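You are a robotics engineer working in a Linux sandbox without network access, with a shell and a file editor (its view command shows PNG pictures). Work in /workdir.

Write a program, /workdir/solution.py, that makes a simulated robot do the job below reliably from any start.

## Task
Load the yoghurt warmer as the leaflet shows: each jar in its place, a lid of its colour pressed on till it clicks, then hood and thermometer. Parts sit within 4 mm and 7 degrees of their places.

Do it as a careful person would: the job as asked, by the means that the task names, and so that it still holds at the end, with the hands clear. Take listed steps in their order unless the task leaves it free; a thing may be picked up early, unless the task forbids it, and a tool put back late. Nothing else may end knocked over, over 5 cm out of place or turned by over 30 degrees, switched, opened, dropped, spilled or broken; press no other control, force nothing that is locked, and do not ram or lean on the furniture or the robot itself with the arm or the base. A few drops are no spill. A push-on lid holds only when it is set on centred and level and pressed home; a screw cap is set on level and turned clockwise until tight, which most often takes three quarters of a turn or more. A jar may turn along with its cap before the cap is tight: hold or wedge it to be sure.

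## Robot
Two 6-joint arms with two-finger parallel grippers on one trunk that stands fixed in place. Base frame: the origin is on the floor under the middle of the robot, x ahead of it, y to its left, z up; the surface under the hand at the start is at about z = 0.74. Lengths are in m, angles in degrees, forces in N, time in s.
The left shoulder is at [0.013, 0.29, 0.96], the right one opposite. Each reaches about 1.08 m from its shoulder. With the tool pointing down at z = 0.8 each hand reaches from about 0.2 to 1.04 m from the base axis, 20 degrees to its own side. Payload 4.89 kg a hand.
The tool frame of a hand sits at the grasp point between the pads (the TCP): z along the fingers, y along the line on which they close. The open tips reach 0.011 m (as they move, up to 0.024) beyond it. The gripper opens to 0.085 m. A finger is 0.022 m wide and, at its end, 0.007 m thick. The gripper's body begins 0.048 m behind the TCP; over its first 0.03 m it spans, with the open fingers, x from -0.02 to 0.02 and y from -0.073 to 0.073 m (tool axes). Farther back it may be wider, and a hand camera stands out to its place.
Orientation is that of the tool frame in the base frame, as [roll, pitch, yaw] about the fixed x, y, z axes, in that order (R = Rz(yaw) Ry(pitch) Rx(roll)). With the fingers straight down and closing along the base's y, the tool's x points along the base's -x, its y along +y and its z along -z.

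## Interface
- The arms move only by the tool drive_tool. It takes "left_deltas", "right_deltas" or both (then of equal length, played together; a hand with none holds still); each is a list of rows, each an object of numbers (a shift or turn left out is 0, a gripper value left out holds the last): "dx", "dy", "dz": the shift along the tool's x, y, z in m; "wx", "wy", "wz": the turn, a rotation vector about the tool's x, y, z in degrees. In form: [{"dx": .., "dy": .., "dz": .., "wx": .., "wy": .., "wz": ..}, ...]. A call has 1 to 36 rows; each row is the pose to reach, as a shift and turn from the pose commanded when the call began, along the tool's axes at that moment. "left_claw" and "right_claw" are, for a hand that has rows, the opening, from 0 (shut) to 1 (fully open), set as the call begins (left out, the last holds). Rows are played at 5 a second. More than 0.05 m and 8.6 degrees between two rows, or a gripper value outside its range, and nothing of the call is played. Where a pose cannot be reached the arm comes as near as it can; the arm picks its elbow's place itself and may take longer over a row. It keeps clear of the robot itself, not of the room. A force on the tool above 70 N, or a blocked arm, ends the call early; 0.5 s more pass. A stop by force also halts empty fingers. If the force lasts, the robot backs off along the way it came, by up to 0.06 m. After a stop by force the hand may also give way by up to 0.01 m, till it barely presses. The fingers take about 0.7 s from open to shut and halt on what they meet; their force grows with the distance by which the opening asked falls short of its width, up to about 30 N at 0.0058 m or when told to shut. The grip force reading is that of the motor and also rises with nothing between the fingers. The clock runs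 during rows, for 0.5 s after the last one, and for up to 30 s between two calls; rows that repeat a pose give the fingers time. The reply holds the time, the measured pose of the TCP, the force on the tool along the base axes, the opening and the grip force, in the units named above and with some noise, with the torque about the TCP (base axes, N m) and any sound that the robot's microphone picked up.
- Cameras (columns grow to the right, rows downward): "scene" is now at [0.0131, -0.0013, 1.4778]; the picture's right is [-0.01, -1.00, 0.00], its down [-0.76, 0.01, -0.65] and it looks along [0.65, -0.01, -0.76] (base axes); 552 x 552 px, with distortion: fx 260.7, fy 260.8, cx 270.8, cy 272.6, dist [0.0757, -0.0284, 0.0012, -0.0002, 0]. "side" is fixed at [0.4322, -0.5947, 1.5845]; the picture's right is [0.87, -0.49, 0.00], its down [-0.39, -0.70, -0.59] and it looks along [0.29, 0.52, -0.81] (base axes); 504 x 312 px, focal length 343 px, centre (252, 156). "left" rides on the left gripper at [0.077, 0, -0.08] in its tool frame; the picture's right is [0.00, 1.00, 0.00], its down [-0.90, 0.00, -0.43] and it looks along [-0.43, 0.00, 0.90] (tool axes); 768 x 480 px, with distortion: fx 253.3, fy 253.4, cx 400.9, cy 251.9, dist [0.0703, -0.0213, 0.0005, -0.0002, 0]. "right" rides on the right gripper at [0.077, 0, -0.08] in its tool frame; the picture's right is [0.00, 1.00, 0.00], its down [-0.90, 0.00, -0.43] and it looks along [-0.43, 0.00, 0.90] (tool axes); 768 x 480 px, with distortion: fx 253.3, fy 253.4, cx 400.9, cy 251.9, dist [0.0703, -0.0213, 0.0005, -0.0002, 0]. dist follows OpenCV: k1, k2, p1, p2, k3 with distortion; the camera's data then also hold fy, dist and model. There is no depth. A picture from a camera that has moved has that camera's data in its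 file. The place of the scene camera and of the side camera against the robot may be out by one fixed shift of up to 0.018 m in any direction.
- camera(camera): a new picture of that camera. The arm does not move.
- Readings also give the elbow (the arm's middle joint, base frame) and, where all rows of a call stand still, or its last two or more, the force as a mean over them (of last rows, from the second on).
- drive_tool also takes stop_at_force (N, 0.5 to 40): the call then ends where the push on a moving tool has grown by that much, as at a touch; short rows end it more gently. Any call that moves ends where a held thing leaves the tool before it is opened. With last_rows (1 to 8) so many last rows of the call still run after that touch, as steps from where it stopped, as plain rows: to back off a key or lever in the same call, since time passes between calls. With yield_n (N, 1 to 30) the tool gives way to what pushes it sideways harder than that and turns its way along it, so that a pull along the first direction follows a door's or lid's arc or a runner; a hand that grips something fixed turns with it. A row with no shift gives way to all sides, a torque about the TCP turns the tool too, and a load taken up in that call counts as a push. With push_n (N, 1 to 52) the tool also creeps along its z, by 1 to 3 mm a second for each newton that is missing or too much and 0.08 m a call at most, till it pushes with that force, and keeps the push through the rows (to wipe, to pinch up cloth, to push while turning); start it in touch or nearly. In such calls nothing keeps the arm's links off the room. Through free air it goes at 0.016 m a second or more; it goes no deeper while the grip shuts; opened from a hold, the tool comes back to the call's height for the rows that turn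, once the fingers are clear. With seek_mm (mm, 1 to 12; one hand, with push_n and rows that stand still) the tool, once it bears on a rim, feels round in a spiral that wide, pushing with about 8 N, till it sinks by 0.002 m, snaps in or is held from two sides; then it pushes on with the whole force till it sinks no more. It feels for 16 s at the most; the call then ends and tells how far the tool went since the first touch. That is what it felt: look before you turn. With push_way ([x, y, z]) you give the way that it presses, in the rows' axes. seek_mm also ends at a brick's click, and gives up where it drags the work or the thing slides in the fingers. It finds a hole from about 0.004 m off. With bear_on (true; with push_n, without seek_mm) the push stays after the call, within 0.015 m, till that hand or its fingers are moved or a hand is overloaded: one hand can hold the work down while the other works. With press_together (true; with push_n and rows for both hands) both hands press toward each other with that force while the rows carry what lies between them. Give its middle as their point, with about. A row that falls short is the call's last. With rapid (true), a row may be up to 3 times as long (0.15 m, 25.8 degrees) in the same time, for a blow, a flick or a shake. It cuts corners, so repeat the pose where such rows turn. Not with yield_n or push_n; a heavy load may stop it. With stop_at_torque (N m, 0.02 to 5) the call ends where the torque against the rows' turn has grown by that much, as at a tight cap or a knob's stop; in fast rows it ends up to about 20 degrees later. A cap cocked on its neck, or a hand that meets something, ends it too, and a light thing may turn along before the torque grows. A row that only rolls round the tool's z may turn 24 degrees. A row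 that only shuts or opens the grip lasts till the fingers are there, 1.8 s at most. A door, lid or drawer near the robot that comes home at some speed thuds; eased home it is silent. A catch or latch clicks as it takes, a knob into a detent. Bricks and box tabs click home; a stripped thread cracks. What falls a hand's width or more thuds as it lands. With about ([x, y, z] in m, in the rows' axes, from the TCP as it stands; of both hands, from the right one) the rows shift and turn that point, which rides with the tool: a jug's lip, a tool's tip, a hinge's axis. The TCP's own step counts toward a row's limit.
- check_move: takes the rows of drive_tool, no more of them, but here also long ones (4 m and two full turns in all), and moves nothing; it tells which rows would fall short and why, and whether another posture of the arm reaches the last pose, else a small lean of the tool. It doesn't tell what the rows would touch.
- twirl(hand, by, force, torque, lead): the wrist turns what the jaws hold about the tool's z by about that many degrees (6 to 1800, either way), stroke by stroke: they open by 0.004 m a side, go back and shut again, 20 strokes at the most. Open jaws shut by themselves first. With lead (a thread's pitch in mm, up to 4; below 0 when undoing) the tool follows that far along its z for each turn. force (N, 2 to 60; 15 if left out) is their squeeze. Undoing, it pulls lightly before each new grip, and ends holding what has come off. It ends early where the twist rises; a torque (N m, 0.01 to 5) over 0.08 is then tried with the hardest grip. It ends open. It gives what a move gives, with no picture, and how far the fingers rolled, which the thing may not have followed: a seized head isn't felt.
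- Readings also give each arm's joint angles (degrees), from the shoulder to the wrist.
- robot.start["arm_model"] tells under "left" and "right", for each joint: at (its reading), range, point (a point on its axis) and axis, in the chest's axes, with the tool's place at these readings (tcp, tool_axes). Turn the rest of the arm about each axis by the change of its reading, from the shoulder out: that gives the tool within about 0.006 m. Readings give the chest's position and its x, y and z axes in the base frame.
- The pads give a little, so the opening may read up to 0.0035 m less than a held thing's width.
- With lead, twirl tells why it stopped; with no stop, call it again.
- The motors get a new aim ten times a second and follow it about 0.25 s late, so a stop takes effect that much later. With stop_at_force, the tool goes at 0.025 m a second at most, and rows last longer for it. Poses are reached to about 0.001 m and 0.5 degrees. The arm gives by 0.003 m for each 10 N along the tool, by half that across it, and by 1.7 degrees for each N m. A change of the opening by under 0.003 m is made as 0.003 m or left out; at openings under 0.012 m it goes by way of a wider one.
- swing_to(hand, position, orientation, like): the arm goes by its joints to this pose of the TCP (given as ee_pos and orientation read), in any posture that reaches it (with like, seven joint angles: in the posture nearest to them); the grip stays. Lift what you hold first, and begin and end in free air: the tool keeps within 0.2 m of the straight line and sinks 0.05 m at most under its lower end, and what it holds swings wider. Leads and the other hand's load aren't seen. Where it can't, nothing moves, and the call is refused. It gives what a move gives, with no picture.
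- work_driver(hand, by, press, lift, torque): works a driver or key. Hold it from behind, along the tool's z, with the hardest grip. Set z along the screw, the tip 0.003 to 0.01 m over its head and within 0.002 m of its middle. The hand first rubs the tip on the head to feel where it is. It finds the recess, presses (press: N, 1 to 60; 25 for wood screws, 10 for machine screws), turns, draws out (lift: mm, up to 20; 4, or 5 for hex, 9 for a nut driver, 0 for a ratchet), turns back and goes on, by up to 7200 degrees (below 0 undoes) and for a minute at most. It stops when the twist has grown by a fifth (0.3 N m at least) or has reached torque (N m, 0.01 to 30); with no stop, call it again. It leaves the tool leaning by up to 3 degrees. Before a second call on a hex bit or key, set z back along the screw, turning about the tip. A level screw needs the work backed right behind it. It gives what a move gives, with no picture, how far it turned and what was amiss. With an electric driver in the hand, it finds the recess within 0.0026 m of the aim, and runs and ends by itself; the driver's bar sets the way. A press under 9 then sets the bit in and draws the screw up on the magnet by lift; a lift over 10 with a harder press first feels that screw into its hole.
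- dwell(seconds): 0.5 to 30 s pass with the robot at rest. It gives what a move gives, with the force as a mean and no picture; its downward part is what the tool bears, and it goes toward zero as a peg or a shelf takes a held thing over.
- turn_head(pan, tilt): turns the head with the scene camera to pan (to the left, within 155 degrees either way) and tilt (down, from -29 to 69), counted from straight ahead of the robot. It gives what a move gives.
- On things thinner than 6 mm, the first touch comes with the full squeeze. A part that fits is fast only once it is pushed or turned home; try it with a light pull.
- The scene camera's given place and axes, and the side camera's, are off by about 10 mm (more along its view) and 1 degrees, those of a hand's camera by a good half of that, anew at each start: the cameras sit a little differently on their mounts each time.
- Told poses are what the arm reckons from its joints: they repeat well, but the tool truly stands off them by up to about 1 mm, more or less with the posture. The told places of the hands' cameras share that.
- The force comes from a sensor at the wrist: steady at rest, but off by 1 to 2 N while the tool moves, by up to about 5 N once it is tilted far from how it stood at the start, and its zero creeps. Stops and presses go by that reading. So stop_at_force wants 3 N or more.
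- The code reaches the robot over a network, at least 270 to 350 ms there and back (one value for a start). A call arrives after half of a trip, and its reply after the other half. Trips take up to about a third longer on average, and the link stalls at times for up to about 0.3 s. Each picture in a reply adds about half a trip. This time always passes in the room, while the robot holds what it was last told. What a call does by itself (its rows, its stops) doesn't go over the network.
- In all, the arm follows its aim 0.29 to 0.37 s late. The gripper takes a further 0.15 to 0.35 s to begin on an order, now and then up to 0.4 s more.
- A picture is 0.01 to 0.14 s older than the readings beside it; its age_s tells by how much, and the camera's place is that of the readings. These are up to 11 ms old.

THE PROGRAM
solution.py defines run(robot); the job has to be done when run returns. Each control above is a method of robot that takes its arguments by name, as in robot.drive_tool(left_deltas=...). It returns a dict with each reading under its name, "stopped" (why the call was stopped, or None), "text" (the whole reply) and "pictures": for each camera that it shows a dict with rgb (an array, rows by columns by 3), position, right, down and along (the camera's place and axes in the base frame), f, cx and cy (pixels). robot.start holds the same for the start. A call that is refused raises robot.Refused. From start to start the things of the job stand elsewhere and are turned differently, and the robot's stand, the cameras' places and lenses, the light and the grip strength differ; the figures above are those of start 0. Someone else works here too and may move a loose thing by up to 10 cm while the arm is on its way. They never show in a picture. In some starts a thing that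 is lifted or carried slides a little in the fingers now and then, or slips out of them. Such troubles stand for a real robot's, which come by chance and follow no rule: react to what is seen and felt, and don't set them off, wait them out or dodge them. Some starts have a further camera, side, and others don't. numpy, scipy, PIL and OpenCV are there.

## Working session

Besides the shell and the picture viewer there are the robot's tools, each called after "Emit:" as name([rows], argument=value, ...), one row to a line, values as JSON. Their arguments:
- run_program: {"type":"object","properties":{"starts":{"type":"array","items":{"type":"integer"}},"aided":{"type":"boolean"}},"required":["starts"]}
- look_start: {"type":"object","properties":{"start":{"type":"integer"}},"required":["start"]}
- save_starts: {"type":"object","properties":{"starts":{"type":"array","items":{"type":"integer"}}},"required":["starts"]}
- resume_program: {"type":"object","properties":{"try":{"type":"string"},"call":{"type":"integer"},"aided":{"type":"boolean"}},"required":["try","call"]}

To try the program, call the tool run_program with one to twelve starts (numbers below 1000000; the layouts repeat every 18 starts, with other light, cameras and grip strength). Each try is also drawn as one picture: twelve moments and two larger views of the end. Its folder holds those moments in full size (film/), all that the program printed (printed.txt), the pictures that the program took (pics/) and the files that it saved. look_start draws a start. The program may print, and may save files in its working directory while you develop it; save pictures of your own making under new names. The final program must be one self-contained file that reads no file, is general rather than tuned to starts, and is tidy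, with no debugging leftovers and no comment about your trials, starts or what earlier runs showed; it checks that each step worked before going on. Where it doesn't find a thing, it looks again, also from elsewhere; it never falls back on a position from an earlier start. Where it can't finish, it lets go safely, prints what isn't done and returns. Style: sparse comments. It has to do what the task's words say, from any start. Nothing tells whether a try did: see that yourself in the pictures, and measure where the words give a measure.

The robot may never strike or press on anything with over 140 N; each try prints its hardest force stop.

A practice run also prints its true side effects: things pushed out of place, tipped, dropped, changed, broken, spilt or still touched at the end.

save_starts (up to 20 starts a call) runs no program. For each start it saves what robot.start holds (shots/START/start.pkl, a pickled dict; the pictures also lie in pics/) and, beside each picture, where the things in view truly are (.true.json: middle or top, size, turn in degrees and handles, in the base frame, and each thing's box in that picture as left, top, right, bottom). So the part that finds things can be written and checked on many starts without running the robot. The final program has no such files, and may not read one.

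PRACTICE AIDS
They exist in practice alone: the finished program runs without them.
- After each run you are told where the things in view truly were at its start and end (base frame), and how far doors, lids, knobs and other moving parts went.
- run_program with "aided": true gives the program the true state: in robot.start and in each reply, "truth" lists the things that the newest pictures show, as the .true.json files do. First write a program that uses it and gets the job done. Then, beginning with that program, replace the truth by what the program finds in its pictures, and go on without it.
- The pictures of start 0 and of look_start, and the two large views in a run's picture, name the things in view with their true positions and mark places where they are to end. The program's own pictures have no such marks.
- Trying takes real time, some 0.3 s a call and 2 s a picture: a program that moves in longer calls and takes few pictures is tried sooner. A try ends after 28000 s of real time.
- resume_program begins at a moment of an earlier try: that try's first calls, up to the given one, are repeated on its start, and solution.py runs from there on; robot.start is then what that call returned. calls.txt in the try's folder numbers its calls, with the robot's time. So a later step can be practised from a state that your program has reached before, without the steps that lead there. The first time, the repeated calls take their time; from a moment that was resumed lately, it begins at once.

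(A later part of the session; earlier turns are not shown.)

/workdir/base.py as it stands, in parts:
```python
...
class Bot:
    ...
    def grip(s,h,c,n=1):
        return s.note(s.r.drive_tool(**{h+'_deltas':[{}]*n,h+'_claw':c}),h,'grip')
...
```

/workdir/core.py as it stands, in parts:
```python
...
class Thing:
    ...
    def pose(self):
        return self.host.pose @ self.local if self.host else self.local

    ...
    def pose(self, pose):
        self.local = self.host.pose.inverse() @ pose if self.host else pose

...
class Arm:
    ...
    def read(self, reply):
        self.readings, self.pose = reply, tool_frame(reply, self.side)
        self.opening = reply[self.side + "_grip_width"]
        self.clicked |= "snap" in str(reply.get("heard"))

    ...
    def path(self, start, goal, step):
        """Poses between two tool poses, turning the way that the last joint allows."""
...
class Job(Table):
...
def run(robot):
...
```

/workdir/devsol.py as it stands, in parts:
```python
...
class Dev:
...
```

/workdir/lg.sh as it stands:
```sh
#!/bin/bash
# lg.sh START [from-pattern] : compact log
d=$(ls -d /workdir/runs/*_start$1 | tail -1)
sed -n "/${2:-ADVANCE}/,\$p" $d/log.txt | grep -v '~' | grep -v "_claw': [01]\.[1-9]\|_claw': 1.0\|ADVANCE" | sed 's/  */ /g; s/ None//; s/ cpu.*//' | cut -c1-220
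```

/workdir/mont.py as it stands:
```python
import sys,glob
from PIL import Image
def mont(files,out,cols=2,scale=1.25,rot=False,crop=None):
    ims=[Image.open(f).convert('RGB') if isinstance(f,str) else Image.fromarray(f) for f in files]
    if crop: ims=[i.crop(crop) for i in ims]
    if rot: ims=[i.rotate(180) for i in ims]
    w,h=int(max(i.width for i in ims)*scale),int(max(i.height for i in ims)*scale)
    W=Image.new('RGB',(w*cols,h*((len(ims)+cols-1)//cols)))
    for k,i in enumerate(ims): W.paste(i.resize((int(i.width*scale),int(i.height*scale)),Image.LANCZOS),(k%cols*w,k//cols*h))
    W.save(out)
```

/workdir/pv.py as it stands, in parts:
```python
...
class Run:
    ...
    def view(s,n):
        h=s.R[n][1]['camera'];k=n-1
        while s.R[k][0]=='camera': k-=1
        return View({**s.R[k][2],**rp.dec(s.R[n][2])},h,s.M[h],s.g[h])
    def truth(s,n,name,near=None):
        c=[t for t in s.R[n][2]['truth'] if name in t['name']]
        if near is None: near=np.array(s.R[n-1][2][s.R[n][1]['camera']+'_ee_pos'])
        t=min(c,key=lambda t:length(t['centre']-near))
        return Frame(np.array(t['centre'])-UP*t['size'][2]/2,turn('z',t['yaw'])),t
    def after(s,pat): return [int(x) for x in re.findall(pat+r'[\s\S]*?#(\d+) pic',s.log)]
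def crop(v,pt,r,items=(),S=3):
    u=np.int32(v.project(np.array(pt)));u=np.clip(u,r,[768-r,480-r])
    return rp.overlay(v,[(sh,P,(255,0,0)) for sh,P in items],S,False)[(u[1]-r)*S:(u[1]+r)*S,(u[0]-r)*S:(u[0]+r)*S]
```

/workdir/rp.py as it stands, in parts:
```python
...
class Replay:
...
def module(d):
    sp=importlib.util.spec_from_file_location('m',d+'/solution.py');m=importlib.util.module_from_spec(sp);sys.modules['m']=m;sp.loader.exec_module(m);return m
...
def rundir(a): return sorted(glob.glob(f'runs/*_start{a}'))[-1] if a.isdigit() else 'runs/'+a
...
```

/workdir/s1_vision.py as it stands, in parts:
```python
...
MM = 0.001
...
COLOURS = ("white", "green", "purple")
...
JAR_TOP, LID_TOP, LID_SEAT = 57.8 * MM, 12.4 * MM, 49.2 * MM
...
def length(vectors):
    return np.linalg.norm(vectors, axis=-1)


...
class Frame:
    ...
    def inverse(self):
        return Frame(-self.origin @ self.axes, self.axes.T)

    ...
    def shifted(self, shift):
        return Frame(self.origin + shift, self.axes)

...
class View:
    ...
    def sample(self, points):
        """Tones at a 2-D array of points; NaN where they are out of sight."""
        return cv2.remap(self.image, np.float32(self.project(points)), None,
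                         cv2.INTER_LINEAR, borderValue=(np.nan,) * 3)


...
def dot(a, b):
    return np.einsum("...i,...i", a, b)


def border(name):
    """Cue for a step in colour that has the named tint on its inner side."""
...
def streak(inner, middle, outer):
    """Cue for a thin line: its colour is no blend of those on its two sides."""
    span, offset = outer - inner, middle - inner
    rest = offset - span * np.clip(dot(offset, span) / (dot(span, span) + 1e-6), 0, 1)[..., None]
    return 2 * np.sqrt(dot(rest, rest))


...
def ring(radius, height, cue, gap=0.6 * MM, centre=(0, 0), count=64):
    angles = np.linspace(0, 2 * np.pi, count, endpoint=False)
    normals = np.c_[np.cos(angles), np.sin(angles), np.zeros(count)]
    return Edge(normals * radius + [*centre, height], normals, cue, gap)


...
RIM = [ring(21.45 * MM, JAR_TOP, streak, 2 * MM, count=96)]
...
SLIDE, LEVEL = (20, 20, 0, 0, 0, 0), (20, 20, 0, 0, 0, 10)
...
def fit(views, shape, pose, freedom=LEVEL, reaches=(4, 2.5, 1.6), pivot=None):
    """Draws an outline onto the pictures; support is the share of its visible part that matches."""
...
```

```bash
cd /workdir && cat > t10.py <<'E'
import rp,sys,numpy as np
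np.set_printoptions(precision=2,suppress=True)
d=rp.rundir(sys.argv[1]);m=rp.module(d)
f=m.Arm.lower
def lower(s,goal,*a,**k):
    e0=(s.pose.origin-s.aim.origin)[:2]*1e3; r0=(s.pose@s.aim.inverse()).rotation
    r=f(s,goal,*a,**k)
    np.set_printoptions(precision=2,suppress=True)
    print(m.Dev.n,s.side[0],s.held.kind.name if s.held else '-','before',e0,r0,'after',(s.pose.origin-goal.origin)*1e3,(s.pose@goal.inverse()).rotation,'n',s.samples)
    return r
m.Arm.lower=lower
try: m.run(rp.Replay(d),False)
except SystemExit: pass
E
OMP_NUM_THREADS=1 python t10.py 2 | cut -c1-150 | head -50
```

```text
51 l - before [-0.01 -0.29] [-0.19  0.02 -0.04] after [-0.11  0.08 -0.28] [-0.2  -0.   -0.06] n 17
59 l rack before [0.13 0.02] [ 0.09  0.02 -0.23] after [-0.05  0.12  5.  ] [ 0.1   0.02 -0.26] n 21
69 r - before [-0.02  0.01] [ 0.16  0.09 -0.09] after [-0.12  0.31 -0.24] [ 0.17  0.1  -0.1 ] n 15
75 r purple jar before [ 0.11 -0.3 ] [ 0.1  -0.18 -0.06] after [0.52 0.27 5.1 ] [ 0.11 -0.2  -0.06] n 18
84 r - before [-0.1  -0.33] [0.09 0.02 0.  ] after [-0.41 -0.27 -0.14] [ 0.07  0.12 -0.  ] n 21
90 r green jar before [-0.   -0.01] [ 0.1  -0.07 -0.07] after [ 0.5  -0.11  5.1 ] [ 0.02 -0.1   0.03] n 24
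101 l - before [ 0.14 -0.18] [-0.    0.   -0.07] after [ 0.11 -0.17 -0.54] [-0.   0.  -0.1] n 3
107 l white jar before [0.55 0.03] [0.03 0.18 0.07] after [-0.04 -0.37  5.6 ] [0.03 0.22 0.08] n 6
117 r - before [-0.54  0.49] [-0.12  0.03  0.07] after [-0.4   0.44 -0.87] [-0.13  0.04  0.08] n 28
123 r purple jar before [-0.33  0.47] [ 0.05  0.07 -0.23] after [-0.47 -0.08  5.4 ] [ 0.14  0.02 -0.16] n 31
132 r - before [-0.55  0.44] [0.03 0.12 0.03] after [-0.3   0.69 -0.84] [-0.02  0.22  0.04] n 34
138 r green jar before [-0.43  0.25] [ 0.1  -0.07 -0.16] after [ 0.02 -0.22  5.3 ] [ 0.04 -0.2  -0.22] n 37
147 r - before [0.85 0.17] [-0.09  0.16  0.27] after [ 0.55 -0.21  0.56] [-0.1   0.17  0.3 ] n 40
153 r white jar before [ 0.32 -0.3 ] [-0.15  0.1  -0.04] after [ 0.56 -0.13  5.  ] [-0.08  0.06 -0.04] n 43
162 r - before [0.26 0.44] [-0.09 -0.02  0.09] after [ 0.69  0.29 -0.39] [-0.1  -0.03  0.1 ] n 46
168 r purple lid before [ 0.68 -0.3 ] [ 0.16 -0.14 -0.12] after [ 0.35 -0.24 10.98] [ 0.18 -0.16 -0.13] n 49
170 r purple lid before [0. 0.] [0. 0. 0.] after [-0.5   0.7   5.38] [0.29 0.06 0.16] n 0
181 l - before [-1.2  0.2] [-0.02  0.32 -0.09] after [-1.62 -0.37  0.31] [-0.02  0.36 -0.1 ] n 10
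187 l green lid before [-0.66  0.37] [-0.03  0.2  -0.25] after [-0.33  0.11 10.52] [-0.04  0.23 -0.28] n 13
189 l green lid before [0. 0.] [0. 0. 0.] after [-0.3   0.1   4.02] [-0.22 -0.03  0.03] n 0
198 l - before [0.02 0.26] [-0.12 -0.07  0.13] after [ 0.42 -0.    0.21] [-0.17 -0.1   0.2 ] n 3
204 l white lid before [0.07 0.31] [-0.14  0.09 -0.05] after [0.18 0.17 5.9 ] [-0.17  0.11 -0.06] n 6
209 l - before [0.48 0.11] [ 0.24  0.05 -0.04] after [0.55 0.12 5.6 ] [ 0.2   0.11 -0.05] n 8
219 l - before [-0.57 -0.02] [ 0.08  0.13 -0.25] after [-0.66  0.   -0.39] [ 0.1   0.17 -0.3 ] n 4
225 l purple lid before [-0.03  0.23] [-0.05 -0.11 -0.06] after [-0.03 -0.23  9.11] [-0.11 -0.21 -0.07] n 7
227 l purple lid before [0. 0.] [0. 0. 0.] after [1.3  0.9  4.81] [ 0.11 -0.19 -0.02] n 0
232 l - before [ 0.09 -0.47] [-0.04  0.03 -0.  ] after [-0.03 -0.13  5.5 ] [-0.08  0.06  0.  ] n 2
243 r - before [ 0.73 -0.41] [ 0.07 -0.25 -0.07] after [0.67 0.26 0.31] [ 0.1 -0.2 -0.1] n 4
249 r green lid before [ 0.58 -0.03] [-0.03  0.09 -0.05] after [ 0.38  0.16 10.  ] [-0.03  0.1  -0.06] n 7
251 r green lid before [0. 0.] [0. 0. 0.] after [0.1 0.  6.3] [ 0.21 -0.06 -0.02] n 0
256 r - before [-0.15 -0.14] [0. 0. 0.] after [-0.19 -0.28  5.9 ] [-0.02  0.1  -0.  ] n 2
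266 r - before [0.15 0.18] [ 0.2  -0.12  0.17] after [ 0.03  0.12 -0.09] [ 0.15 -0.17  0.1 ] n 3
272 r white lid before [-1.53 -0.45] [ 0.15 -0.11  0.29] after [-0.54 -0.23  5.9 ] [ 0.18 -0.14  0.35] n 6
277 r - before [-0.48 -0.14] [ 0.31 -0.24  0.26] after [-0.74  0.14  5.9 ] [ 0.31 -0.18  0.3 ] n 8
289 l - before [-0.24 -0.26] [-0.09 -0.07 -0.16] after [-0.2  -0.33  0.26] [-0.21 -0.07 -0.2 ] n 5
297 l hood before [-0.61 -0.15] [-0.01  0.05  0.08] after [ 0.11 -0.07  6.14] [-0.01  0.06  0.09] n 9
309 l - before [-0.17 -0.27] [-0.12  0.06 -0.06] after [ 0.11 -0.29  0.01] [-0.1   0.07 -0.07] n 14
315 l thermometer before [ 0.38 -0.09] [ 0.14 -0.06  0.18] after [-0.08 -0.1  63.07] [ 0.18 -0.17  0.2 ] n 17
317 l thermometer before [0. 0.] [0. 0. 0.] after [ 0.   -0.1   5.27] [-0.12 -0.12 -0.04] n 0
The warmer is loaded.
```

```bash
cd /workdir && ./lg.sh 0 "PICK.*hood" | head -40;  ./lg.sh 1 "PICK.*hood" | head -24;  ./lg.sh 3 "PICK.*hood" | head -24
```

```text
PICK left hood grip(w28 lean0)
 #327 pic left
 fit s0.54 v0.88 [0.5 0.1 0. ] [ 0. 0. -0.3]
 #330 t829 l [608.2 331.1 65.1] F [ 0.4 -1.1 -0.1] w52.0 {'force': 5} 
 #331 t831 l [608.1 331. 65. ] F [ 0.3 -1.8 0.6] w26.9 {'_claw': 0.0} 
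INSERT left warmer [ 0. 0. 44.] y0.0
 #334 pic left
 fit s0.37 v0.58 [ 1.6 -1.9 -3.5] [-1.6 -1.5 -0.4]
 measure_load err [-0.9 0.4 6. ] yaw -0.6 tilt 0
 #336 pic left
 fit s0.66 v0.59 [ 0.3 -1.3 -5.8] [0.2 0.1 0. ]
 measure_load err [ 0.2 -1.4 0.6] yaw -0.5 tilt 0
 fit s0.95 v0.25 [-0. -0.7 0. ] [0. 0. 0.]
 find_warmer True err [ 0. -0.4 0.4] yaw -0.5 tilt 0
 #338 t849 l [749.4 15.7 120.7] F [ 0.5 -0.9 -2. ] w27.2 {'force': 5} touch
 #339 t867 l [750.6 16. 117.4] F [-3.5 2.2 3.4] w27.2 {'ush_n': 10, 'ek_mm': 5, 'h_way': [-0.0, 0.0, 1.0]} {'the left tool went since the first touch': '[0.0012, 0.0013, -0.0015]'} 
 #340 t869 l [750.6 15.6 117.4] F [-2.9 1.5 0.5] w27.2 {'force': 5} touch
CONFIRM left hood [ 0. 0. 44.] y0.0
 #344 pic left
 fit s0.74 v1.00 [ 0.8 -0.4 0. ] [0. 0. 0.]
 find_warmer True err [ 1.8 -0.8 0.4] yaw -0.5 tilt 0
 fit s0.32 v0.89 [0. 0. 0.] [ 0. 0. -0.9]
 refit False hood [ 0. 0. 44.] y0.0 err [ 0.8 -3.8 -4. ] yaw -0.5 tilt 3
MISHAP the hood does not sit in its place
FREE_HANDS
SURVEY 0
 #349 pic right
 #351 pic right
 #353 pic right
 #355 pic right
 #357 pic right
 #359 pic right
 #362 pic left
 #364 pic left
 #366 pic left
 #368 pic left
 #370 pic left
 #372 pic left
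 fit s0.21 v0.61 [-0.4 -0. 0. ] [0. 0. 0.]
 find_warmer False err [ 1.8 -0.8 0.4] yaw -0.5 tilt 0
PICK left hood grip(w28 lean0)
 #288 pic left
 fit s0.73 v0.88 [-0.6 -0.6 0. ] [ 0. 0. -0.3]
 #291 t689 l [515.9 473.1 65.1] F [ 0.7 -0.1 0.3] w52.5 {'force': 5} 
 #292 t691 l [515.8 473.3 65.2] F [0.8 0.1 0.6] w28.1 {'_claw': 0.0} 
INSERT left warmer [ 0. 0. 44.] y180.0
 #295 pic left
 fit s0.64 v0.70 [ 0.6 1.7 -0.1] [ 1. -0.4 0.6]
 measure_load err [-1. -0. 0.1] yaw 0.3 tilt 0
 #297 pic left
 fit s0.60 v0.69 [-0.4 -1.2 0.2] [-1.2 0.3 -1.2]
 measure_load err [ 0.1 -0.2 0.4] yaw -0.9 tilt 0
 fit s0.73 v0.17 [0.5 0.7 0. ] [0. 0. 0.1]
 find_warmer True err [0.6 0.7 0.4] yaw -0.1 tilt 0
 #299 t709 l [662.7 181.4 112.9] F [ 0.9 0.1 -1.9] w28.1 {'force': 5} touch
 #300 t720 l [661. 182. 108.5] F [ 0.8 -0.6 -1.6] w28.1 {'ush_n': 10, 'ek_mm': 5, 'h_way': [-0.01, 0.0, 1.0]} {'the left tool went since the first touch': '[-0.0018, 0.0009, -0.0046]', 'stopped in row 2 (left hand)': 'it
 #301 t722 l [661.1 181.9 108.4] F [ 0.9 -0.1 -2.1] w28.1 {'force': 5} touch
CONFIRM left hood [ 0. 0. 44.] y180.0
 #305 pic left
 fit s0.51 v1.00 [ 0.5 -1. 0. ] [0. 0. 0.]
 find_warmer True err [-0.4 1.2 0.4] yaw -0.1 tilt 0
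 fit s0.81 v0.88 [-0.1 -0.3 0. ] [ 0. 0. -0.1]
 refit True hood [ 0.1 0.3 44. ] y179.9 err [ 0.9 0.1 -0. ] yaw -0.2 tilt 0
PLAN_RELAY thermometer [24]
PICK left hood grip(w28 lean0)
 #299 pic left
 fit s0.68 v0.89 [0.5 0.4 0. ] [ 0. 0. -0.]
 #302 t700 l [629.8 541.4 66. ] F [-0.3 -0.4 0.8] w52.4 {'force': 5} 
 #303 t702 l [629.7 541.3 66. ] F [-0.1 -0.7 0.9] w26.9 {'_claw': 0.0} 
INSERT left warmer [ 0. 0. 44.] y0.0
 #306 pic left
 fit s0.60 v0.71 [-0.1 0.1 0.6] [ 0.4 0.1 -0. ]
 measure_load err [-0. 0.5 -0.4] yaw -0.2 tilt 0
 #308 pic left
 fit s0.56 v0.72 [-0.3 0.1 0.2] [-0.1 -0.4 0.1]
 measure_load err [0.2 0.1 0.1] yaw -0.2 tilt 0
 fit s0.96 v0.25 [ 0.6 -0.7 0. ] [ 0. 0. -0.]
 find_warmer True err [ 0. -0.3 0.4] yaw -0.0 tilt 0
 #310 t720 l [743.6 282.8 109.9] F [-0.1 -0.4 -1.2] w26.9 {'force': 5} touch
CONFIRM left hood [ 0. 0. 44.] y0.0
 #314 pic left
 fit s0.53 v1.00 [-0.1 0.5 0. ] [0. 0. 0.]
 find_warmer True err [-0.5 -0.4 0.4] yaw -0.0 tilt 0
 fit s0.67 v0.89 [ 0. -0.9 0. ] [0. 0. 0.2]
 refit True hood [ 0. -0.9 44. ] y0.2 err [ 0.4 -0.4 -0. ] yaw 0.1 tilt 0
PICK right thermometer grip(w36 lean45)
 #318 pic right
 #320 pic right
```

```bash
cd /workdir && cat runs/010_start5/printed.txt | cut -c1-300 | head; grep -n "slipped" -B9 runs/010_start5/log.txt | cut -c1-210 | grep -v "fit s\|peaks"; grep -l slipped runs/*/log.txt runs/*/printed.txt; grep -c thud runs/*/log.txt | grep -v ":0"
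```

```text
Trying again: the purple jar slipped out of the fingers.
Trying again: the green jar slipped out of the fingers.
~~~~^^^^^^^^^^^^^^^^^^^^^^^^^^^^^^^^^^^^^^^^^^^^^^^^^^^^
  File "solution.py", line 1296, in _mi
    if Dev.mishaps>Dev.limit: raise KeyError('too many mishaps: '+m)
                              ^^^^^^^^^^^^^^^^^^^^^^^^^^^^^^^^^^^^^^
KeyError: 'too many mishaps: the hood does not sit in its place'

186-  #97~ t256 r [ 776.5 -351.8   99.9] F [-0.2  1.1  0.6] w85.1   
187-  #98 pic right
190-  #99~ t258 r [ 775.1 -351.   104.7] F [0.  0.5 0.6] w85.1   
191-  #100 t260 r [ 775.1 -351.   104.8] F [0.  0.5 0.7] w74.4 {'_claw': 0.87}  
192-  #101 t264 r [ 774.6 -350.7   49.3] F [-0.3  0.6  1. ] w74.4 {'force': 5}  
193-  #102 t266 r [ 774.7 -350.7   49.6] F [-0.7  0.   4. ] w50.0 {'_claw': 0.0}  
194-  #103 t268 r [ 774.7 -350.5  129.2] F [-0.4  0.4  0.5] w30.3  {'stopped in row 8 (right hand)': 'the held thing left the tool; the commanded pose is now the measured one'} 
195:MISHAP the purple jar slipped out of the fingers
--
291-  #155~ t388 r [ 967.9 -258.1  106.7] F [0.5 0.8 0.6] w85.1   
292-  #156 t390 r [ 968.  -258.1  106.6] F [0.3 0.8 0.7] w74.4 {'_claw': 0.87}  
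293-  #157 t393 r [ 968.  -258.5   51.4] F [0.3 0.7 1.1] w74.4 {'force': 5}  
294-  #158 t396 r [ 967.7 -258.3   50.7] F [0.2 0.6 1.2] w50.0 {'_claw': 0.0}  
295-  #159~ t399 r [ 968.1 -258.4  139. ] F [ 0.1  0.4 -0.6] w50.0   
296-INSERT right rack [-0. 37.  0.] y-90.0 cpu60
297-  #160 t402 r [838.1 -17.9 138.5] F [0.8 0.7 0.9] w24.1  {'heard': 'thud', 'stopped in row 12 (right hand)': 'the held thing left the tool; the commanded pose is now the measured one'} 
298:MISHAP the green jar slipped out of the fingers
runs/010_start5/log.txt
runs/010_start5/printed.txt
runs/010_start5/log.txt:1
```

```bash
cd /workdir && cat > t11.py <<'E'
from pv import *
import pickle
ims=[];D=[]
for st in (2,0,1,3,4,5,6):
    R=Run(st)
    for n in R.after(r'PICK \w+ white jar')[:2]+R.after(r'INSERT \w+ white jar')[:1]:
        v=R.view(n);P,t=R.truth(n,'plain yoghurt jar')
        f=fit([v],RIM,P,SLIDE)
        a=np.linspace(0,2*np.pi,96,endpoint=False);rs=np.arange(17,27.1,1)*MM
        pts=np.stack([np.cos(a)[:,None]*rs,np.sin(a)[:,None]*rs,0*a[:,None]*rs+JAR_TOP],-1)
        T=np.nanmedian(v.sample(f.pose(pts)),0)*100
        print(st,n,'s%.2f'%f.support,(f.pose.xy-P.xy)*1e3,np.int32(T[:,0]),np.int32(T[:,1]),np.int32(T[:,2]))
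        ims.append(crop(v,P([0,0,.05]),64,S=2))
mont(ims,'v/a.png',cols=7,scale=.9,rot=True)
E
OMP_NUM_THREADS=1 python t11.py | sed 's/  */ /g'
```

```text
2 98 s0.59 [-1.5 -1.2] [ 9 8 6 7 10 4 -17 -28 -30 -30 -31] [ 0 0 -1 -3 -5 -5 -2 0 0 0 0] [-2 -2 -1 0 2 1 -1 -2 -2 -2 -2]
2 144 s0.95 [-0.2 -0.3] [ 22 20 17 12 21 13 -8 -14 -13 -14 -13] [ 0 0 -1 -3 -5 -5 -2 0 0 0 0] [ 0 0 0 0 2 2 0 -1 -2 -2 -2]
2 202 s0.39 [0.1 0.3] [ 28 25 21 18 10 6 1 -34 -74 -74 -66] [ -1 -1 -2 -5 -6 -7 -8 -12 -20 -28 -28] [ 0 0 1 2 3 4 7 17 35 40 41]
0 128 s0.93 [-0.3 -0.7] [30 29 26 22 28 19 0 -5 -5 -6 -6] [ 0 0 0 -2 -5 -4 -1 0 0 1 0] [-1 0 0 1 2 1 0 -1 -2 -2 -2]
0 143 s0.61 [-1.2 -1.5] [ 22 11 6 14 24 17 1 -8 -10 -11 -13] [-2 -2 -3 -5 -6 -5 -4 -3 -2 -2 -2] [-1 -1 -1 0 1 0 -1 -2 -2 -2 -3]
0 295 s0.66 [-0.6 -0.6] [ 37 35 32 24 26 16 -43 -66 -67 -68 -65] [ 0 -1 -1 -3 -6 -8 -20 -27 -26 -24 -24] [ 1 1 2 2 3 9 27 41 42 40 40]
1 97 s0.68 [-0.5 -0.7] [ 17 16 14 16 25 18 -4 -12 -12 -13 -13] [ 0 0 -1 -4 -6 -5 -1 0 1 1 1] [-2 -2 -1 0 2 1 -1 -2 -2 -2 -2]
1 145 s0.90 [-1.4 -0.1] [38 37 28 25 35 23 5 0 1 1 0] [-1 -1 -1 -4 -6 -5 -1 0 1 1 1] [ 0 0 0 2 3 2 0 -1 -2 -2 -2]
1 212 s0.70 [-0.6 0. ] [ 20 15 13 9 14 4 -53 -78 -78 -76 -74] [ -1 -1 -2 -4 -7 -7 -6 -11 -21 -26 -28] [ 1 1 1 1 4 5 7 21 34 41 41]
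3 80 s0.59 [0.1 0.4] [ 11 10 12 14 16 9 -12 -24 -27 -27 -28] [ 0 0 0 -3 -4 -4 -1 0 1 2 2] [-2 -2 -1 0 1 1 0 -1 -2 -2 -2]
3 142 s0.66 [-0.1 -0.1] [ 4 4 4 15 18 14 2 -5 -8 -8 -7] [ 0 0 -1 -3 -5 -4 -3 0 0 0 0] [-2 -1 0 0 1 0 0 -1 -2 -2 -2]
3 164 s0.71 [-0.1 -0.3] [ 34 32 30 29 30 21 -17 -57 -64 -58 -53] [-1 -1 -1 -4 -6 -6 -7 -7 -7 -6 -7] [ 0 0 0 1 3 5 8 17 17 16 15]
4 80 s0.92 [-0.3 0.3] [ 12 9 6 10 18 7 -11 -15 -16 -16 -15] [ 0 0 -1 -3 -6 -4 0 1 1 1 1] [-1 -1 -1 0 2 1 -1 -2 -2 -2 -2]
4 111 s0.95 [-0.7 -0.2] [ 4 2 -5 6 18 9 -9 -15 -16 -16 -16] [-1 -1 -1 -3 -6 -6 -2 0 0 0 0] [-2 -2 -1 0 2 1 -1 -2 -2 -2 -2]
4 212 s0.66 [-0.8 -0.4] [ 26 24 22 16 23 12 -50 -65 -67 -68 -68] [-1 -1 -1 -4 -7 -7 -7 -7 -6 -6 -5] [ 1 1 1 1 3 4 7 14 12 11 11]
5 67 s0.96 [0.6 0.8] [ 15 12 10 13 22 14 -6 -10 -11 -12 -11] [ 0 0 0 -2 -5 -4 -1 1 1 1 1] [-2 -2 -1 0 1 1 -1 -2 -2 -3 -3]
5 213 s0.77 [0.6 0.2] [ 18 15 13 15 24 19 -8 -16 -16 -16 -16] [ 0 0 0 -3 -5 -5 -1 1 1 1 1] [-2 -2 -1 0 1 1 -1 -2 -2 -2 -3]
5 274 s0.66 [0.5 0.8] [ 28 22 19 16 20 13 -44 -70 -69 -63 -60] [ 0 -1 -1 -4 -6 -6 -8 -16 -27 -29 -29] [ 0 0 0 1 3 4 12 30 41 42 42]
6 101 s0.79 [-1.7 0.7] [38 35 33 29 21 14 4 -3 -2 0 0] [-1 -2 -2 -4 -5 -4 -2 -1 0 0 0] [ 0 0 0 0 0 0 -1 -1 -2 -2 -2]
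6 155 s0.90 [-0.6 0.1] [ 8 7 5 6 15 4 -25 -32 -31 -31 -30] [ 0 0 -1 -3 -6 -6 -2 0 0 0 0] [-2 -2 -1 0 3 2 -1 -2 -2 -2 -2]
6 240 s0.46 [-1. 0.5] [ 15 13 11 7 13 0 -48 -69 -68 -67 -68] [ -1 -1 -1 -4 -7 -7 -14 -27 -28 -28 -29] [ 0 0 1 2 4 7 19 37 42 42 43]
```

View /workdir/v/a.png

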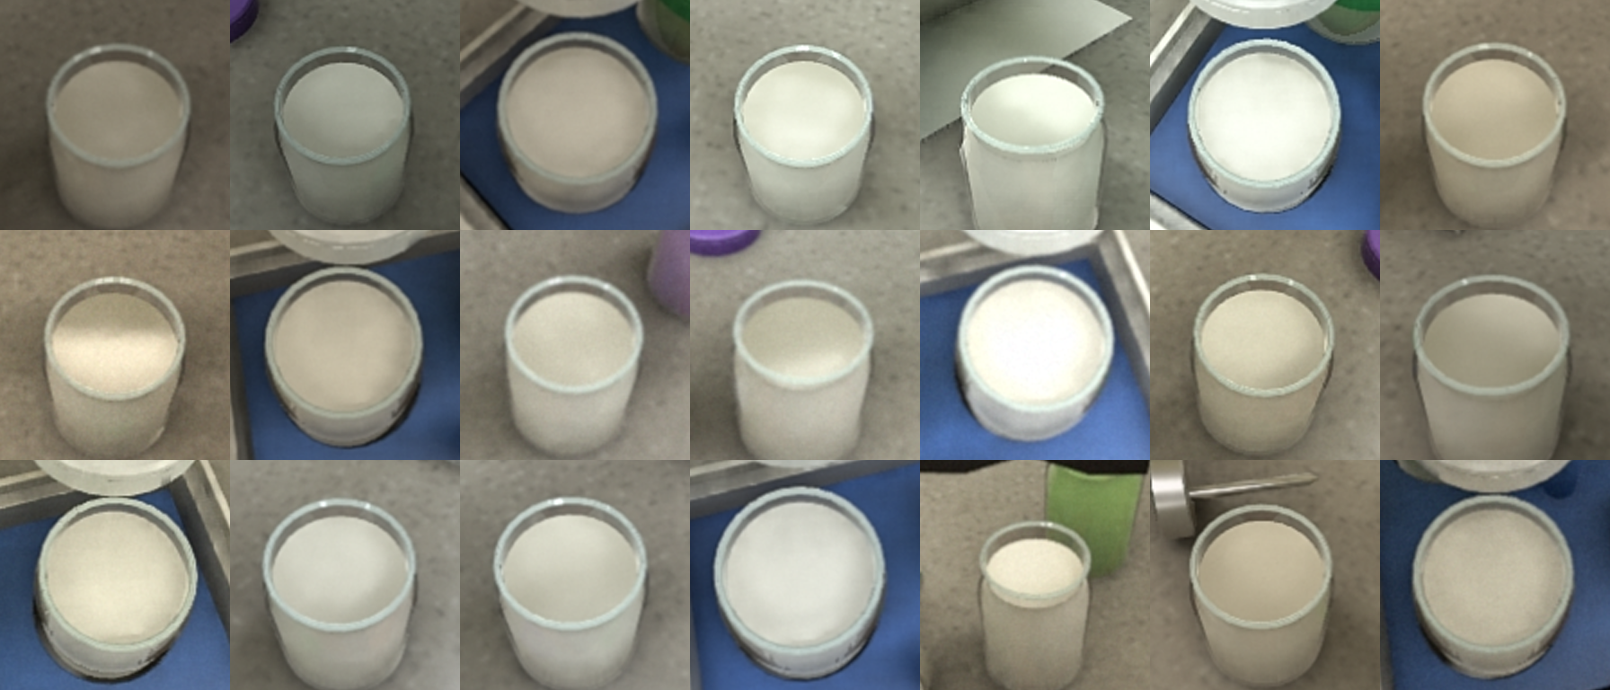

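```bash
cd /workdir && cat > t11.py <<'E'
from pv import *
def wst(w):
    w=np.float32(w)
    return lambda a,b,c: streak(a*w,b*w,c*w)
D=[];K=[]
for st in (2,0,1,3,4,5,6):
    R=Run(st)
    for c,nm in (('white','plain'),('green','pandan'),('purple','taro')):
        for n in R.after(rf'PICK \w+ {c} jar')[:2]+R.after(rf'INSERT \w+ {c} jar')[:2]:
            try: D.append((c,R.view(n),R.truth(n,nm)[0]))
            except ValueError: pass
    for n in R.after(r'PICK \w+ hood')[:1]+R.after(r'CONFIRM \w+ hood')[:1]+R.after(r'INSERT \w+ hood')[:1]:
        try: K.append((st,n,R.view(n),R.truth(n,'hood')[0]))
        except ValueError: pass
for w in ([1,1,1],[1,2.5,2],[.6,3,2],[1,4,3]):
    sh=[RIM[0]._replace(cue=wst(w))]
    for c in COLOURS:
        F=[(fit([v],sh,P.shifted([.002,-.001,0]),SLIDE),fit([v],sh,P.shifted([.012,.012,0]),SLIDE),fit([v],sh,P.shifted([-.05,.03,0]),SLIDE),P) for k,v,P in D if k==c]
        s=np.sort([f[0].support for f in F]);e=np.array([length(f[0].pose.xy-f[3].xy) for f in F])*1e3
        print(w,c,len(F),'sup',np.int32(s[:5]*100),'med %.2f err rms %.2f max %.1f'%(np.median(s),np.sqrt(np.mean(e**2)),e.max()),'false %.2f %.2f'%(max(f[1].support for f in F),max(f[2].support for f in F)))
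ims=[]
for st,n,v,P in K:
    o=[]
    for r,h,wall in ((14,62,21),(13.5,62,21),(13.5,61.5,23),(13.2,62,23.5)):
        sh=[ring(r*MM,h*MM,border('teal'),count=48)._replace(wall=wall*MM)]
        f=fit([v],sh,P,SLIDE);o.append('%.2f%s'%(f.support,(f.pose.xy-P.xy)*1e3))
    print(st,n,*o)
    ims.append(crop(v,P([0,0,.055]),40,S=3))
mont(ims,'v/a.png',cols=7,scale=.9,rot=True)
E
OMP_NUM_THREADS=1 python t11.py | sed 's/  */ /g'
```

```text
[1, 1, 1] white 28 sup [ 0 7 14 41 46] med 0.69 err rms 1.38 max 4.7 false 0.25 0.30
[1, 1, 1] green 26 sup [ 9 11 63 96 97] med 1.00 err rms 1.17 max 3.0 false 0.31 0.28
[1, 1, 1] purple 24 sup [ 5 10 11 42 82] med 1.00 err rms 3.14 max 10.8 false 0.33 0.28
[1, 2.5, 2] white 28 sup [ 0 8 13 51 52] med 0.71 err rms 1.40 max 4.2 false 0.39 0.39
[1, 2.5, 2] green 26 sup [ 27 29 30 73 100] med 1.00 err rms 1.14 max 2.7 false 0.46 0.42
[1, 2.5, 2] purple 24 sup [18 21 27 42 84] med 1.00 err rms 1.63 max 4.5 false 0.38 0.46
[0.6, 3, 2] white 28 sup [ 0 14 18 28 33] med 0.72 err rms 1.26 max 3.4 false 0.32 0.38
[0.6, 3, 2] green 26 sup [ 27 28 34 75 100] med 1.00 err rms 1.11 max 2.3 false 0.47 0.46
[0.6, 3, 2] purple 24 sup [20 22 30 39 84] med 1.00 err rms 1.62 max 4.5 false 0.40 0.44
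[1, 4, 3] white 28 sup [ 3 10 23 33 52] med 0.73 err rms 1.27 max 4.0 false 0.48 0.43
[1, 4, 3] green 26 sup [ 34 35 38 73 100] med 1.00 err rms 1.13 max 2.5 false 0.47 0.43
[1, 4, 3] purple 24 sup [30 35 37 44 84] med 1.00 err rms 1.29 max 2.9 false 0.44 0.56
2 286 0.44[-0.9 -0.3] 0.96[-0.1 -0.7] 0.58[-0.1 -0.7] 0.65[-0.1 -0.7]
2 301 0.46[ 0.1 -0.5] 0.77[-0.7 -0.7] 0.58[ 0.7 -0.5] 0.67[-1. -0.7]
2 313 0.52[-0.6 -0.5] 0.88[-1.8 -0.7] 0.62[ 0.1 -0.4] 0.69[-1.5 -0.7]
0 327 0.40[ 0.4 -0.1] 0.71[ 0.5 -0.8] 0.58[1.2 0. ] 0.67[ 0.9 -0.3]
0 344 0.48[-1.3 -1.3] 0.69[-1. -1.9] 0.62[-0.8 -2.1] 0.65[-0.7 -2.1]
1 288 0.50[-1. -0.] 0.77[0.3 0. ] 0.60[-0. 0.] 0.65[0.5 0. ]
1 305 0.54[-0.5 0.1] 0.77[ 0.9 -0. ] 0.62[0.5 0.1] 0.71[ 1.5 -0. ]
1 333 0.56[0.1 0.1] 1.00[ 0.8 -0.1] 0.67[ 1.2 -0.2] 0.71[ 1. -0.2]
3 299 0.40[ 0.5 -0.2] 0.62[ 0. -0.5] 0.54[-0.7 -0.7] 0.62[ 0.9 -0.3]
3 314 0.52[-0.8 -0.7] 0.56[-0.2 -0.5] 0.54[ 0.2 -0.5] 0.60[ 0.1 -0.5]
3 329 0.65[-0. -0.9] 1.00[ 0.6 -0.8] 0.77[ 1.1 -0.6] 0.73[ 0.9 -0.7]
5 389 0.52[-0. 0.9] 1.00[0.8 1. ] 0.69[1. 1.] 0.79[1.1 1. ]
5 404 0.50[0.6 0.3] 0.75[-0.1 0.4] 0.60[-0.4 0.4] 0.67[0.7 0.3]
```

View /workdir/v/a.png

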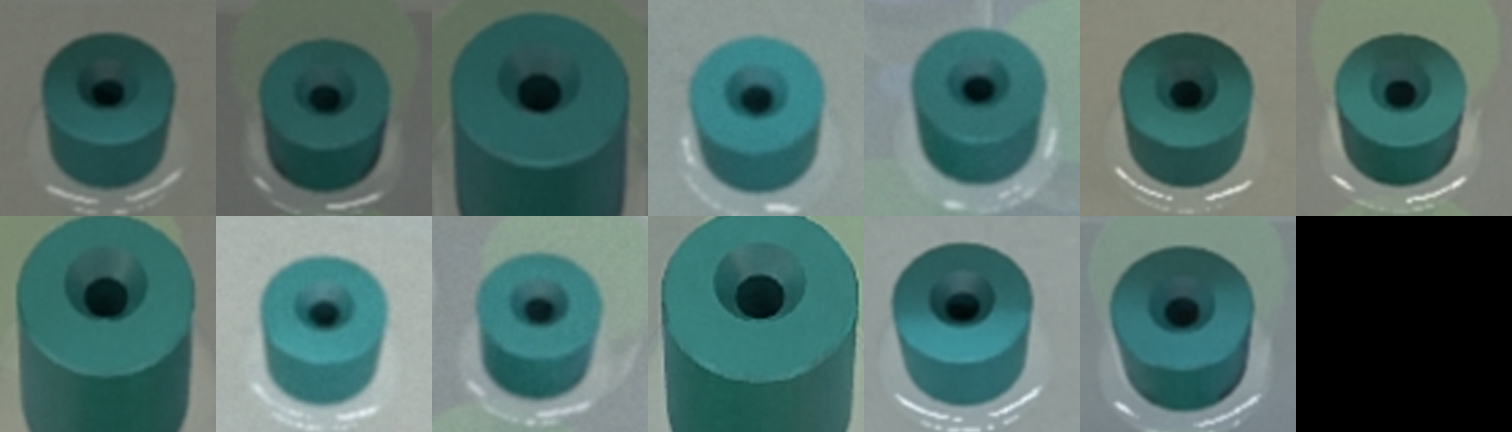

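```bash
cd /workdir && python - <<'E'
s=open('t11.py').read()
s=s[:s.index('for w in')]+'''
def rest(inner,middle,outer):
    span, offset = outer - inner, middle - inner
    return offset - span * np.clip(dot(offset, span) / (dot(span, span) + 1e-6), 0, 1)[..., None]
def c1(a,b,c):
    r=rest(a,b,c);return 2*np.maximum(r[...,0],0)+4*np.maximum(r[...,2]-r[...,1],0)
def c2(a,b,c):
    r=rest(a,b,c);return np.maximum(r[...,0],0)+6*np.maximum(-r[...,1],0)
def c3(a,b,c):
    r=rest(a,b,c);return np.maximum(r@np.float32([.5,-6,2]),0)
def c4(a,b,c):
    r=rest(a,b,c);return np.maximum(r@np.float32([1,-8,0]),0)
def c5(a,b,c):
    r=b-(a+c)/2;return np.maximum(r@np.float32([.5,-8,-4]),0)
D=[d for d in D if d[0]=='white']
for w in (streak,c1,c2,c3,c4,c5):
    sh=[RIM[0]._replace(cue=w)]
    F=[(fit([v],sh,P.shifted([.002,-.001,0]),SLIDE),fit([v],sh,P.shifted([.012,.012,0]),SLIDE),fit([v],sh,P.shifted([-.05,.03,0]),SLIDE),P) for k,v,P in D]
    s=np.sort([f[0].support for f in F]);e=np.array([length(f[0].pose.xy-f[3].xy) for f in F])*1e3
    print(w.__name__,len(F),'sup',np.int32(s[:9]*100),'med %.2f err med %.2f'%(np.median(s),np.median(e)),np.sort(e)[-5:],'false %.2f %.2f'%(max(f[1].support for f in F),max(f[2].support for f in F)))
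def ev(sh):
    F=[(fit([v],sh,P,SLIDE),P) for st,n,v,P in K];s=[f.support for f,P in F]
    e=np.array([f.pose.xy-P.xy for f,P in F])*1e3
    return 'min %.2f mean %.2f'%(min(s),np.mean(s)),e.mean(0),e.std(0)
for r,h,wall in product((13.3,13.6),(62,),(18,19,20,21)):
    print(r,h,wall,*ev([ring(r*MM,h*MM,border('teal'),count=48)._replace(wall=wall*MM)]))
for r,h in product((3,3.3),(58,57,56)):
    print(r,h,*ev([ring(-r*MM,h*MM,brighter,count=24)]))
'''
open('t11.py','w').write(s)
E
OMP_NUM_THREADS=1 python t11.py | sed 's/  */ /g'
```

```text
streak 28 sup [ 0 7 14 41 46 51 56 60 62] med 0.69 err med 0.83 [1.4 1.8 2.2 2.3 4.7] false 0.25 0.30
c1 28 sup [ 0 4 17 53 60 61 64 65 77] med 0.91 err med 0.74 [1.4 1.5 1.8 2.2 3.5] false 0.26 0.29
c2 28 sup [ 0 5 13 48 62 64 66 71 76] med 0.87 err med 0.78 [1.5 1.7 1.8 2.2 3. ] false 0.24 0.34
c3 28 sup [ 0 6 8 54 65 65 66 72 79] med 0.86 err med 0.81 [1.5 1.7 2.2 2.5 3.9] false 0.23 0.30
c4 28 sup [ 3 7 13 54 63 65 66 75 77] med 0.89 err med 0.79 [1.5 1.5 1.7 1.9 3. ] false 0.30 0.29
c5 28 sup [ 2 13 17 37 38 50 60 64 69] med 0.93 err med 1.03 [1.7 2.5 2.6 4. 4.3] false 0.30 0.34
13.3 62 18 min 0.54 mean 0.73 [-0.3 -0.5] [0.8 0.7]
13.3 62 19 min 0.54 mean 0.89 [-0.3 -0.5] [0.8 0.7]
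13.3 62 20 min 0.62 mean 0.97 [-0.2 -0.5] [0.7 0.7]
13.3 62 21 min 0.83 mean 0.98 [-0. -0.4] [0.7 0.7]
13.6 62 18 min 0.65 mean 0.91 [-0.6 -0.5] [0.8 0.7]
13.6 62 19 min 0.83 mean 0.97 [-0.5 -0.5] [0.7 0.7]
13.6 62 20 min 0.65 mean 0.92 [-0.2 -0.4] [0.7 0.7]
13.6 62 21 min 0.54 mean 0.72 [ 0. -0.4] [0.8 0.7]
3 58 min 0.71 mean 0.97 [ 0.7 -0.4] [0.7 0.9]
3 57 min 0.54 mean 0.94 [ 1.3 -0.4] [0.8 1. ]
3 56 min 0.46 mean 0.92 [ 2. -0.3] [0.9 1.1]
3.3 58 min 0.62 mean 0.97 [ 0.6 -0.4] [0.7 0.8]
3.3 57 min 0.62 mean 0.97 [ 1.3 -0.4] [0.8 0.9]
3.3 56 min 0.67 mean 0.97 [ 1.9 -0.4] [0.8 1. ]
```

```bash
cd /workdir && ./lg.sh 2 "PICK.*thermo" | head -30;  for s in 1 3; do ./lg.sh $s "PICK.*thermo" | grep -A2 "claw\|measure_load\|PICK\|SET_D" | grep "claw\|measure_load\|PICK\|SET_D" | head -8; done
```

```text
PICK left thermometer grip(w36 lean45)
 #303 pic left
 #305 pic left
 fit s0.52 v1.00 [2. 0.9 0. ] [ 0. 0. -0.8]
 examine_thermometer [537. 284.9 758. ] y-90.8 
 #309 t780 l [537.2 291.6 29. ] F [ 1.1 2.3 -0.1] w60.1 {'force': 5} 
 #310 t783 l [537.2 291.6 29.2] F [0.8 2.3 0. ] w35.6 {'_claw': 0.0} 
INSERT left hood [ 0. 0. 68.] y90.0
 #313 pic left
 fit s0.16 v1.00 [ 0.3 -0.7 -0. ] [ 3.4 0.6 -3.9]
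 measure_load err [-1. -1. -2.4] yaw -36.1 tilt 0
 fit s0.75 v0.20 [-0.1 7.1 0. ] [ 0. 0. -0.2]
 find_warmer True err [7.1 1.1 0.4] yaw -0.7 tilt 0
 fit s0.36 v0.70 [-0.2 -1.4 0. ] [0. 0. 0.2]
 refit False hood [ 0.3 -0.1 44. ] y-179.9 err [ 6.1 0.8 -0. ] yaw -0.6 tilt 0
 #315 t796 l [711. 128.6 176.8] F [ 0.1 -0.7 2.7] w35.6 {'force': 5} touch
 #316 t805 l [706. 127.5 119.1] F [-0.5 -0.6 2.7] w35.6 {'ush_n': 10, 'ek_mm': 5, 'h_way': [0.71, -0.0, 0.71]} {'the left tool went since the first touch': '[-0.005, -0.0011, -0.0576]', 'stopped in row 2 (left hand)': 'i
 #317 t806 l [706. 127.4 119. ] F [ 0.5 -1.1 2.5] w35.6 {'force': 5} touch
CONFIRM left thermometer [ 0. 0. 68.] y90.0
 #321 pic left
 fit s0.68 v0.23 [-0. 7.7 0. ] [0. 0. 0.2]
 find_warmer True err [14.7 2.5 0.4] yaw -0.5 tilt 0
PICK left thermometer grip(w12 lean0)
 #313 t745 l [422. 158.2 47.6] F [ 0.9 -0.2 0.4] w14.0 {'_claw': 0.0} 
SET_DOWN left [450. 20. 758.] y135.0
 measure_load err [-0.1 -0.1 -0.5] yaw -0.2 tilt 91
PICK left thermometer grip(w36 lean45)
 #330 t790 l [453.2 12.3 29.1] F [ 3.4 0.5 -1.4] w35.1 {'_claw': 0.0} 
 measure_load err [ 0.2 0.5 -0.6] yaw -38.2 tilt 1
 measure_load err [0.1 0.4 0.8] yaw 33.3 tilt 1
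PICK right thermometer grip(w36 lean45)
 #324 t754 r [845.9 -11. 28.4] F [2.1 0.7 2.2] w35.5 {'_claw': 0.0} 
 measure_load err [-0.1 -0.3 -0.4] yaw 38.3 tilt 1
 measure_load err [-0.1 -0.3 -0.3] yaw 38.3 tilt 1
 measure_load err [-0.1 0. 0.4] yaw 38.3 tilt 1
 measure_load err [-0.1 0. 0.3] yaw 38.3 tilt 1
SET_DOWN right [690. 80. 758.] y0.0
 measure_load err [ 0.3 -0. 0.4] yaw -1.0 tilt 90
```

```bash
cd /workdir && cat > t12.py <<'E'
"""dump in-hand states at measure_load for a run -> /tmp/ih_RUN.pkl"""
import rp,sys,pickle,numpy as np,os
for a in sys.argv[1:]:
    d=rp.rundir(a);m=rp.module(d);out=[];first={}
    f=m.Job.measure_load
    def ml(s,arm,*k):
        t=arm.held;key=(id(t),id(arm.grip),m.Dev.mishaps);L=first.setdefault(key,t.local)
        out.append((os.path.basename(d),m.Dev.n,t.kind.name,L.origin.copy(),L.axes.copy(),arm.grip.anchor,arm.grip.tool.lean))
        return f(s,arm,*k)
    m.Job.measure_load=ml
    try: m.run(rp.Replay(d),False)
    except SystemExit: pass
    pickle.dump(out,open('/tmp/ih_%s.pkl'%os.path.basename(d),'wb'))
E
export OMP_NUM_THREADS=1; (python t12.py 2 0 1 6 > /dev/null &  python t12.py 3 4 5 >/dev/null; wait); ls /tmp/ih_*
```

```text
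/tmp/ih_009_start2.pkl
/tmp/ih_010_start0.pkl
/tmp/ih_010_start1.pkl
/tmp/ih_010_start3.pkl
/tmp/ih_010_start4.pkl
/tmp/ih_010_start5.pkl
/tmp/ih_010_start6.pkl
```

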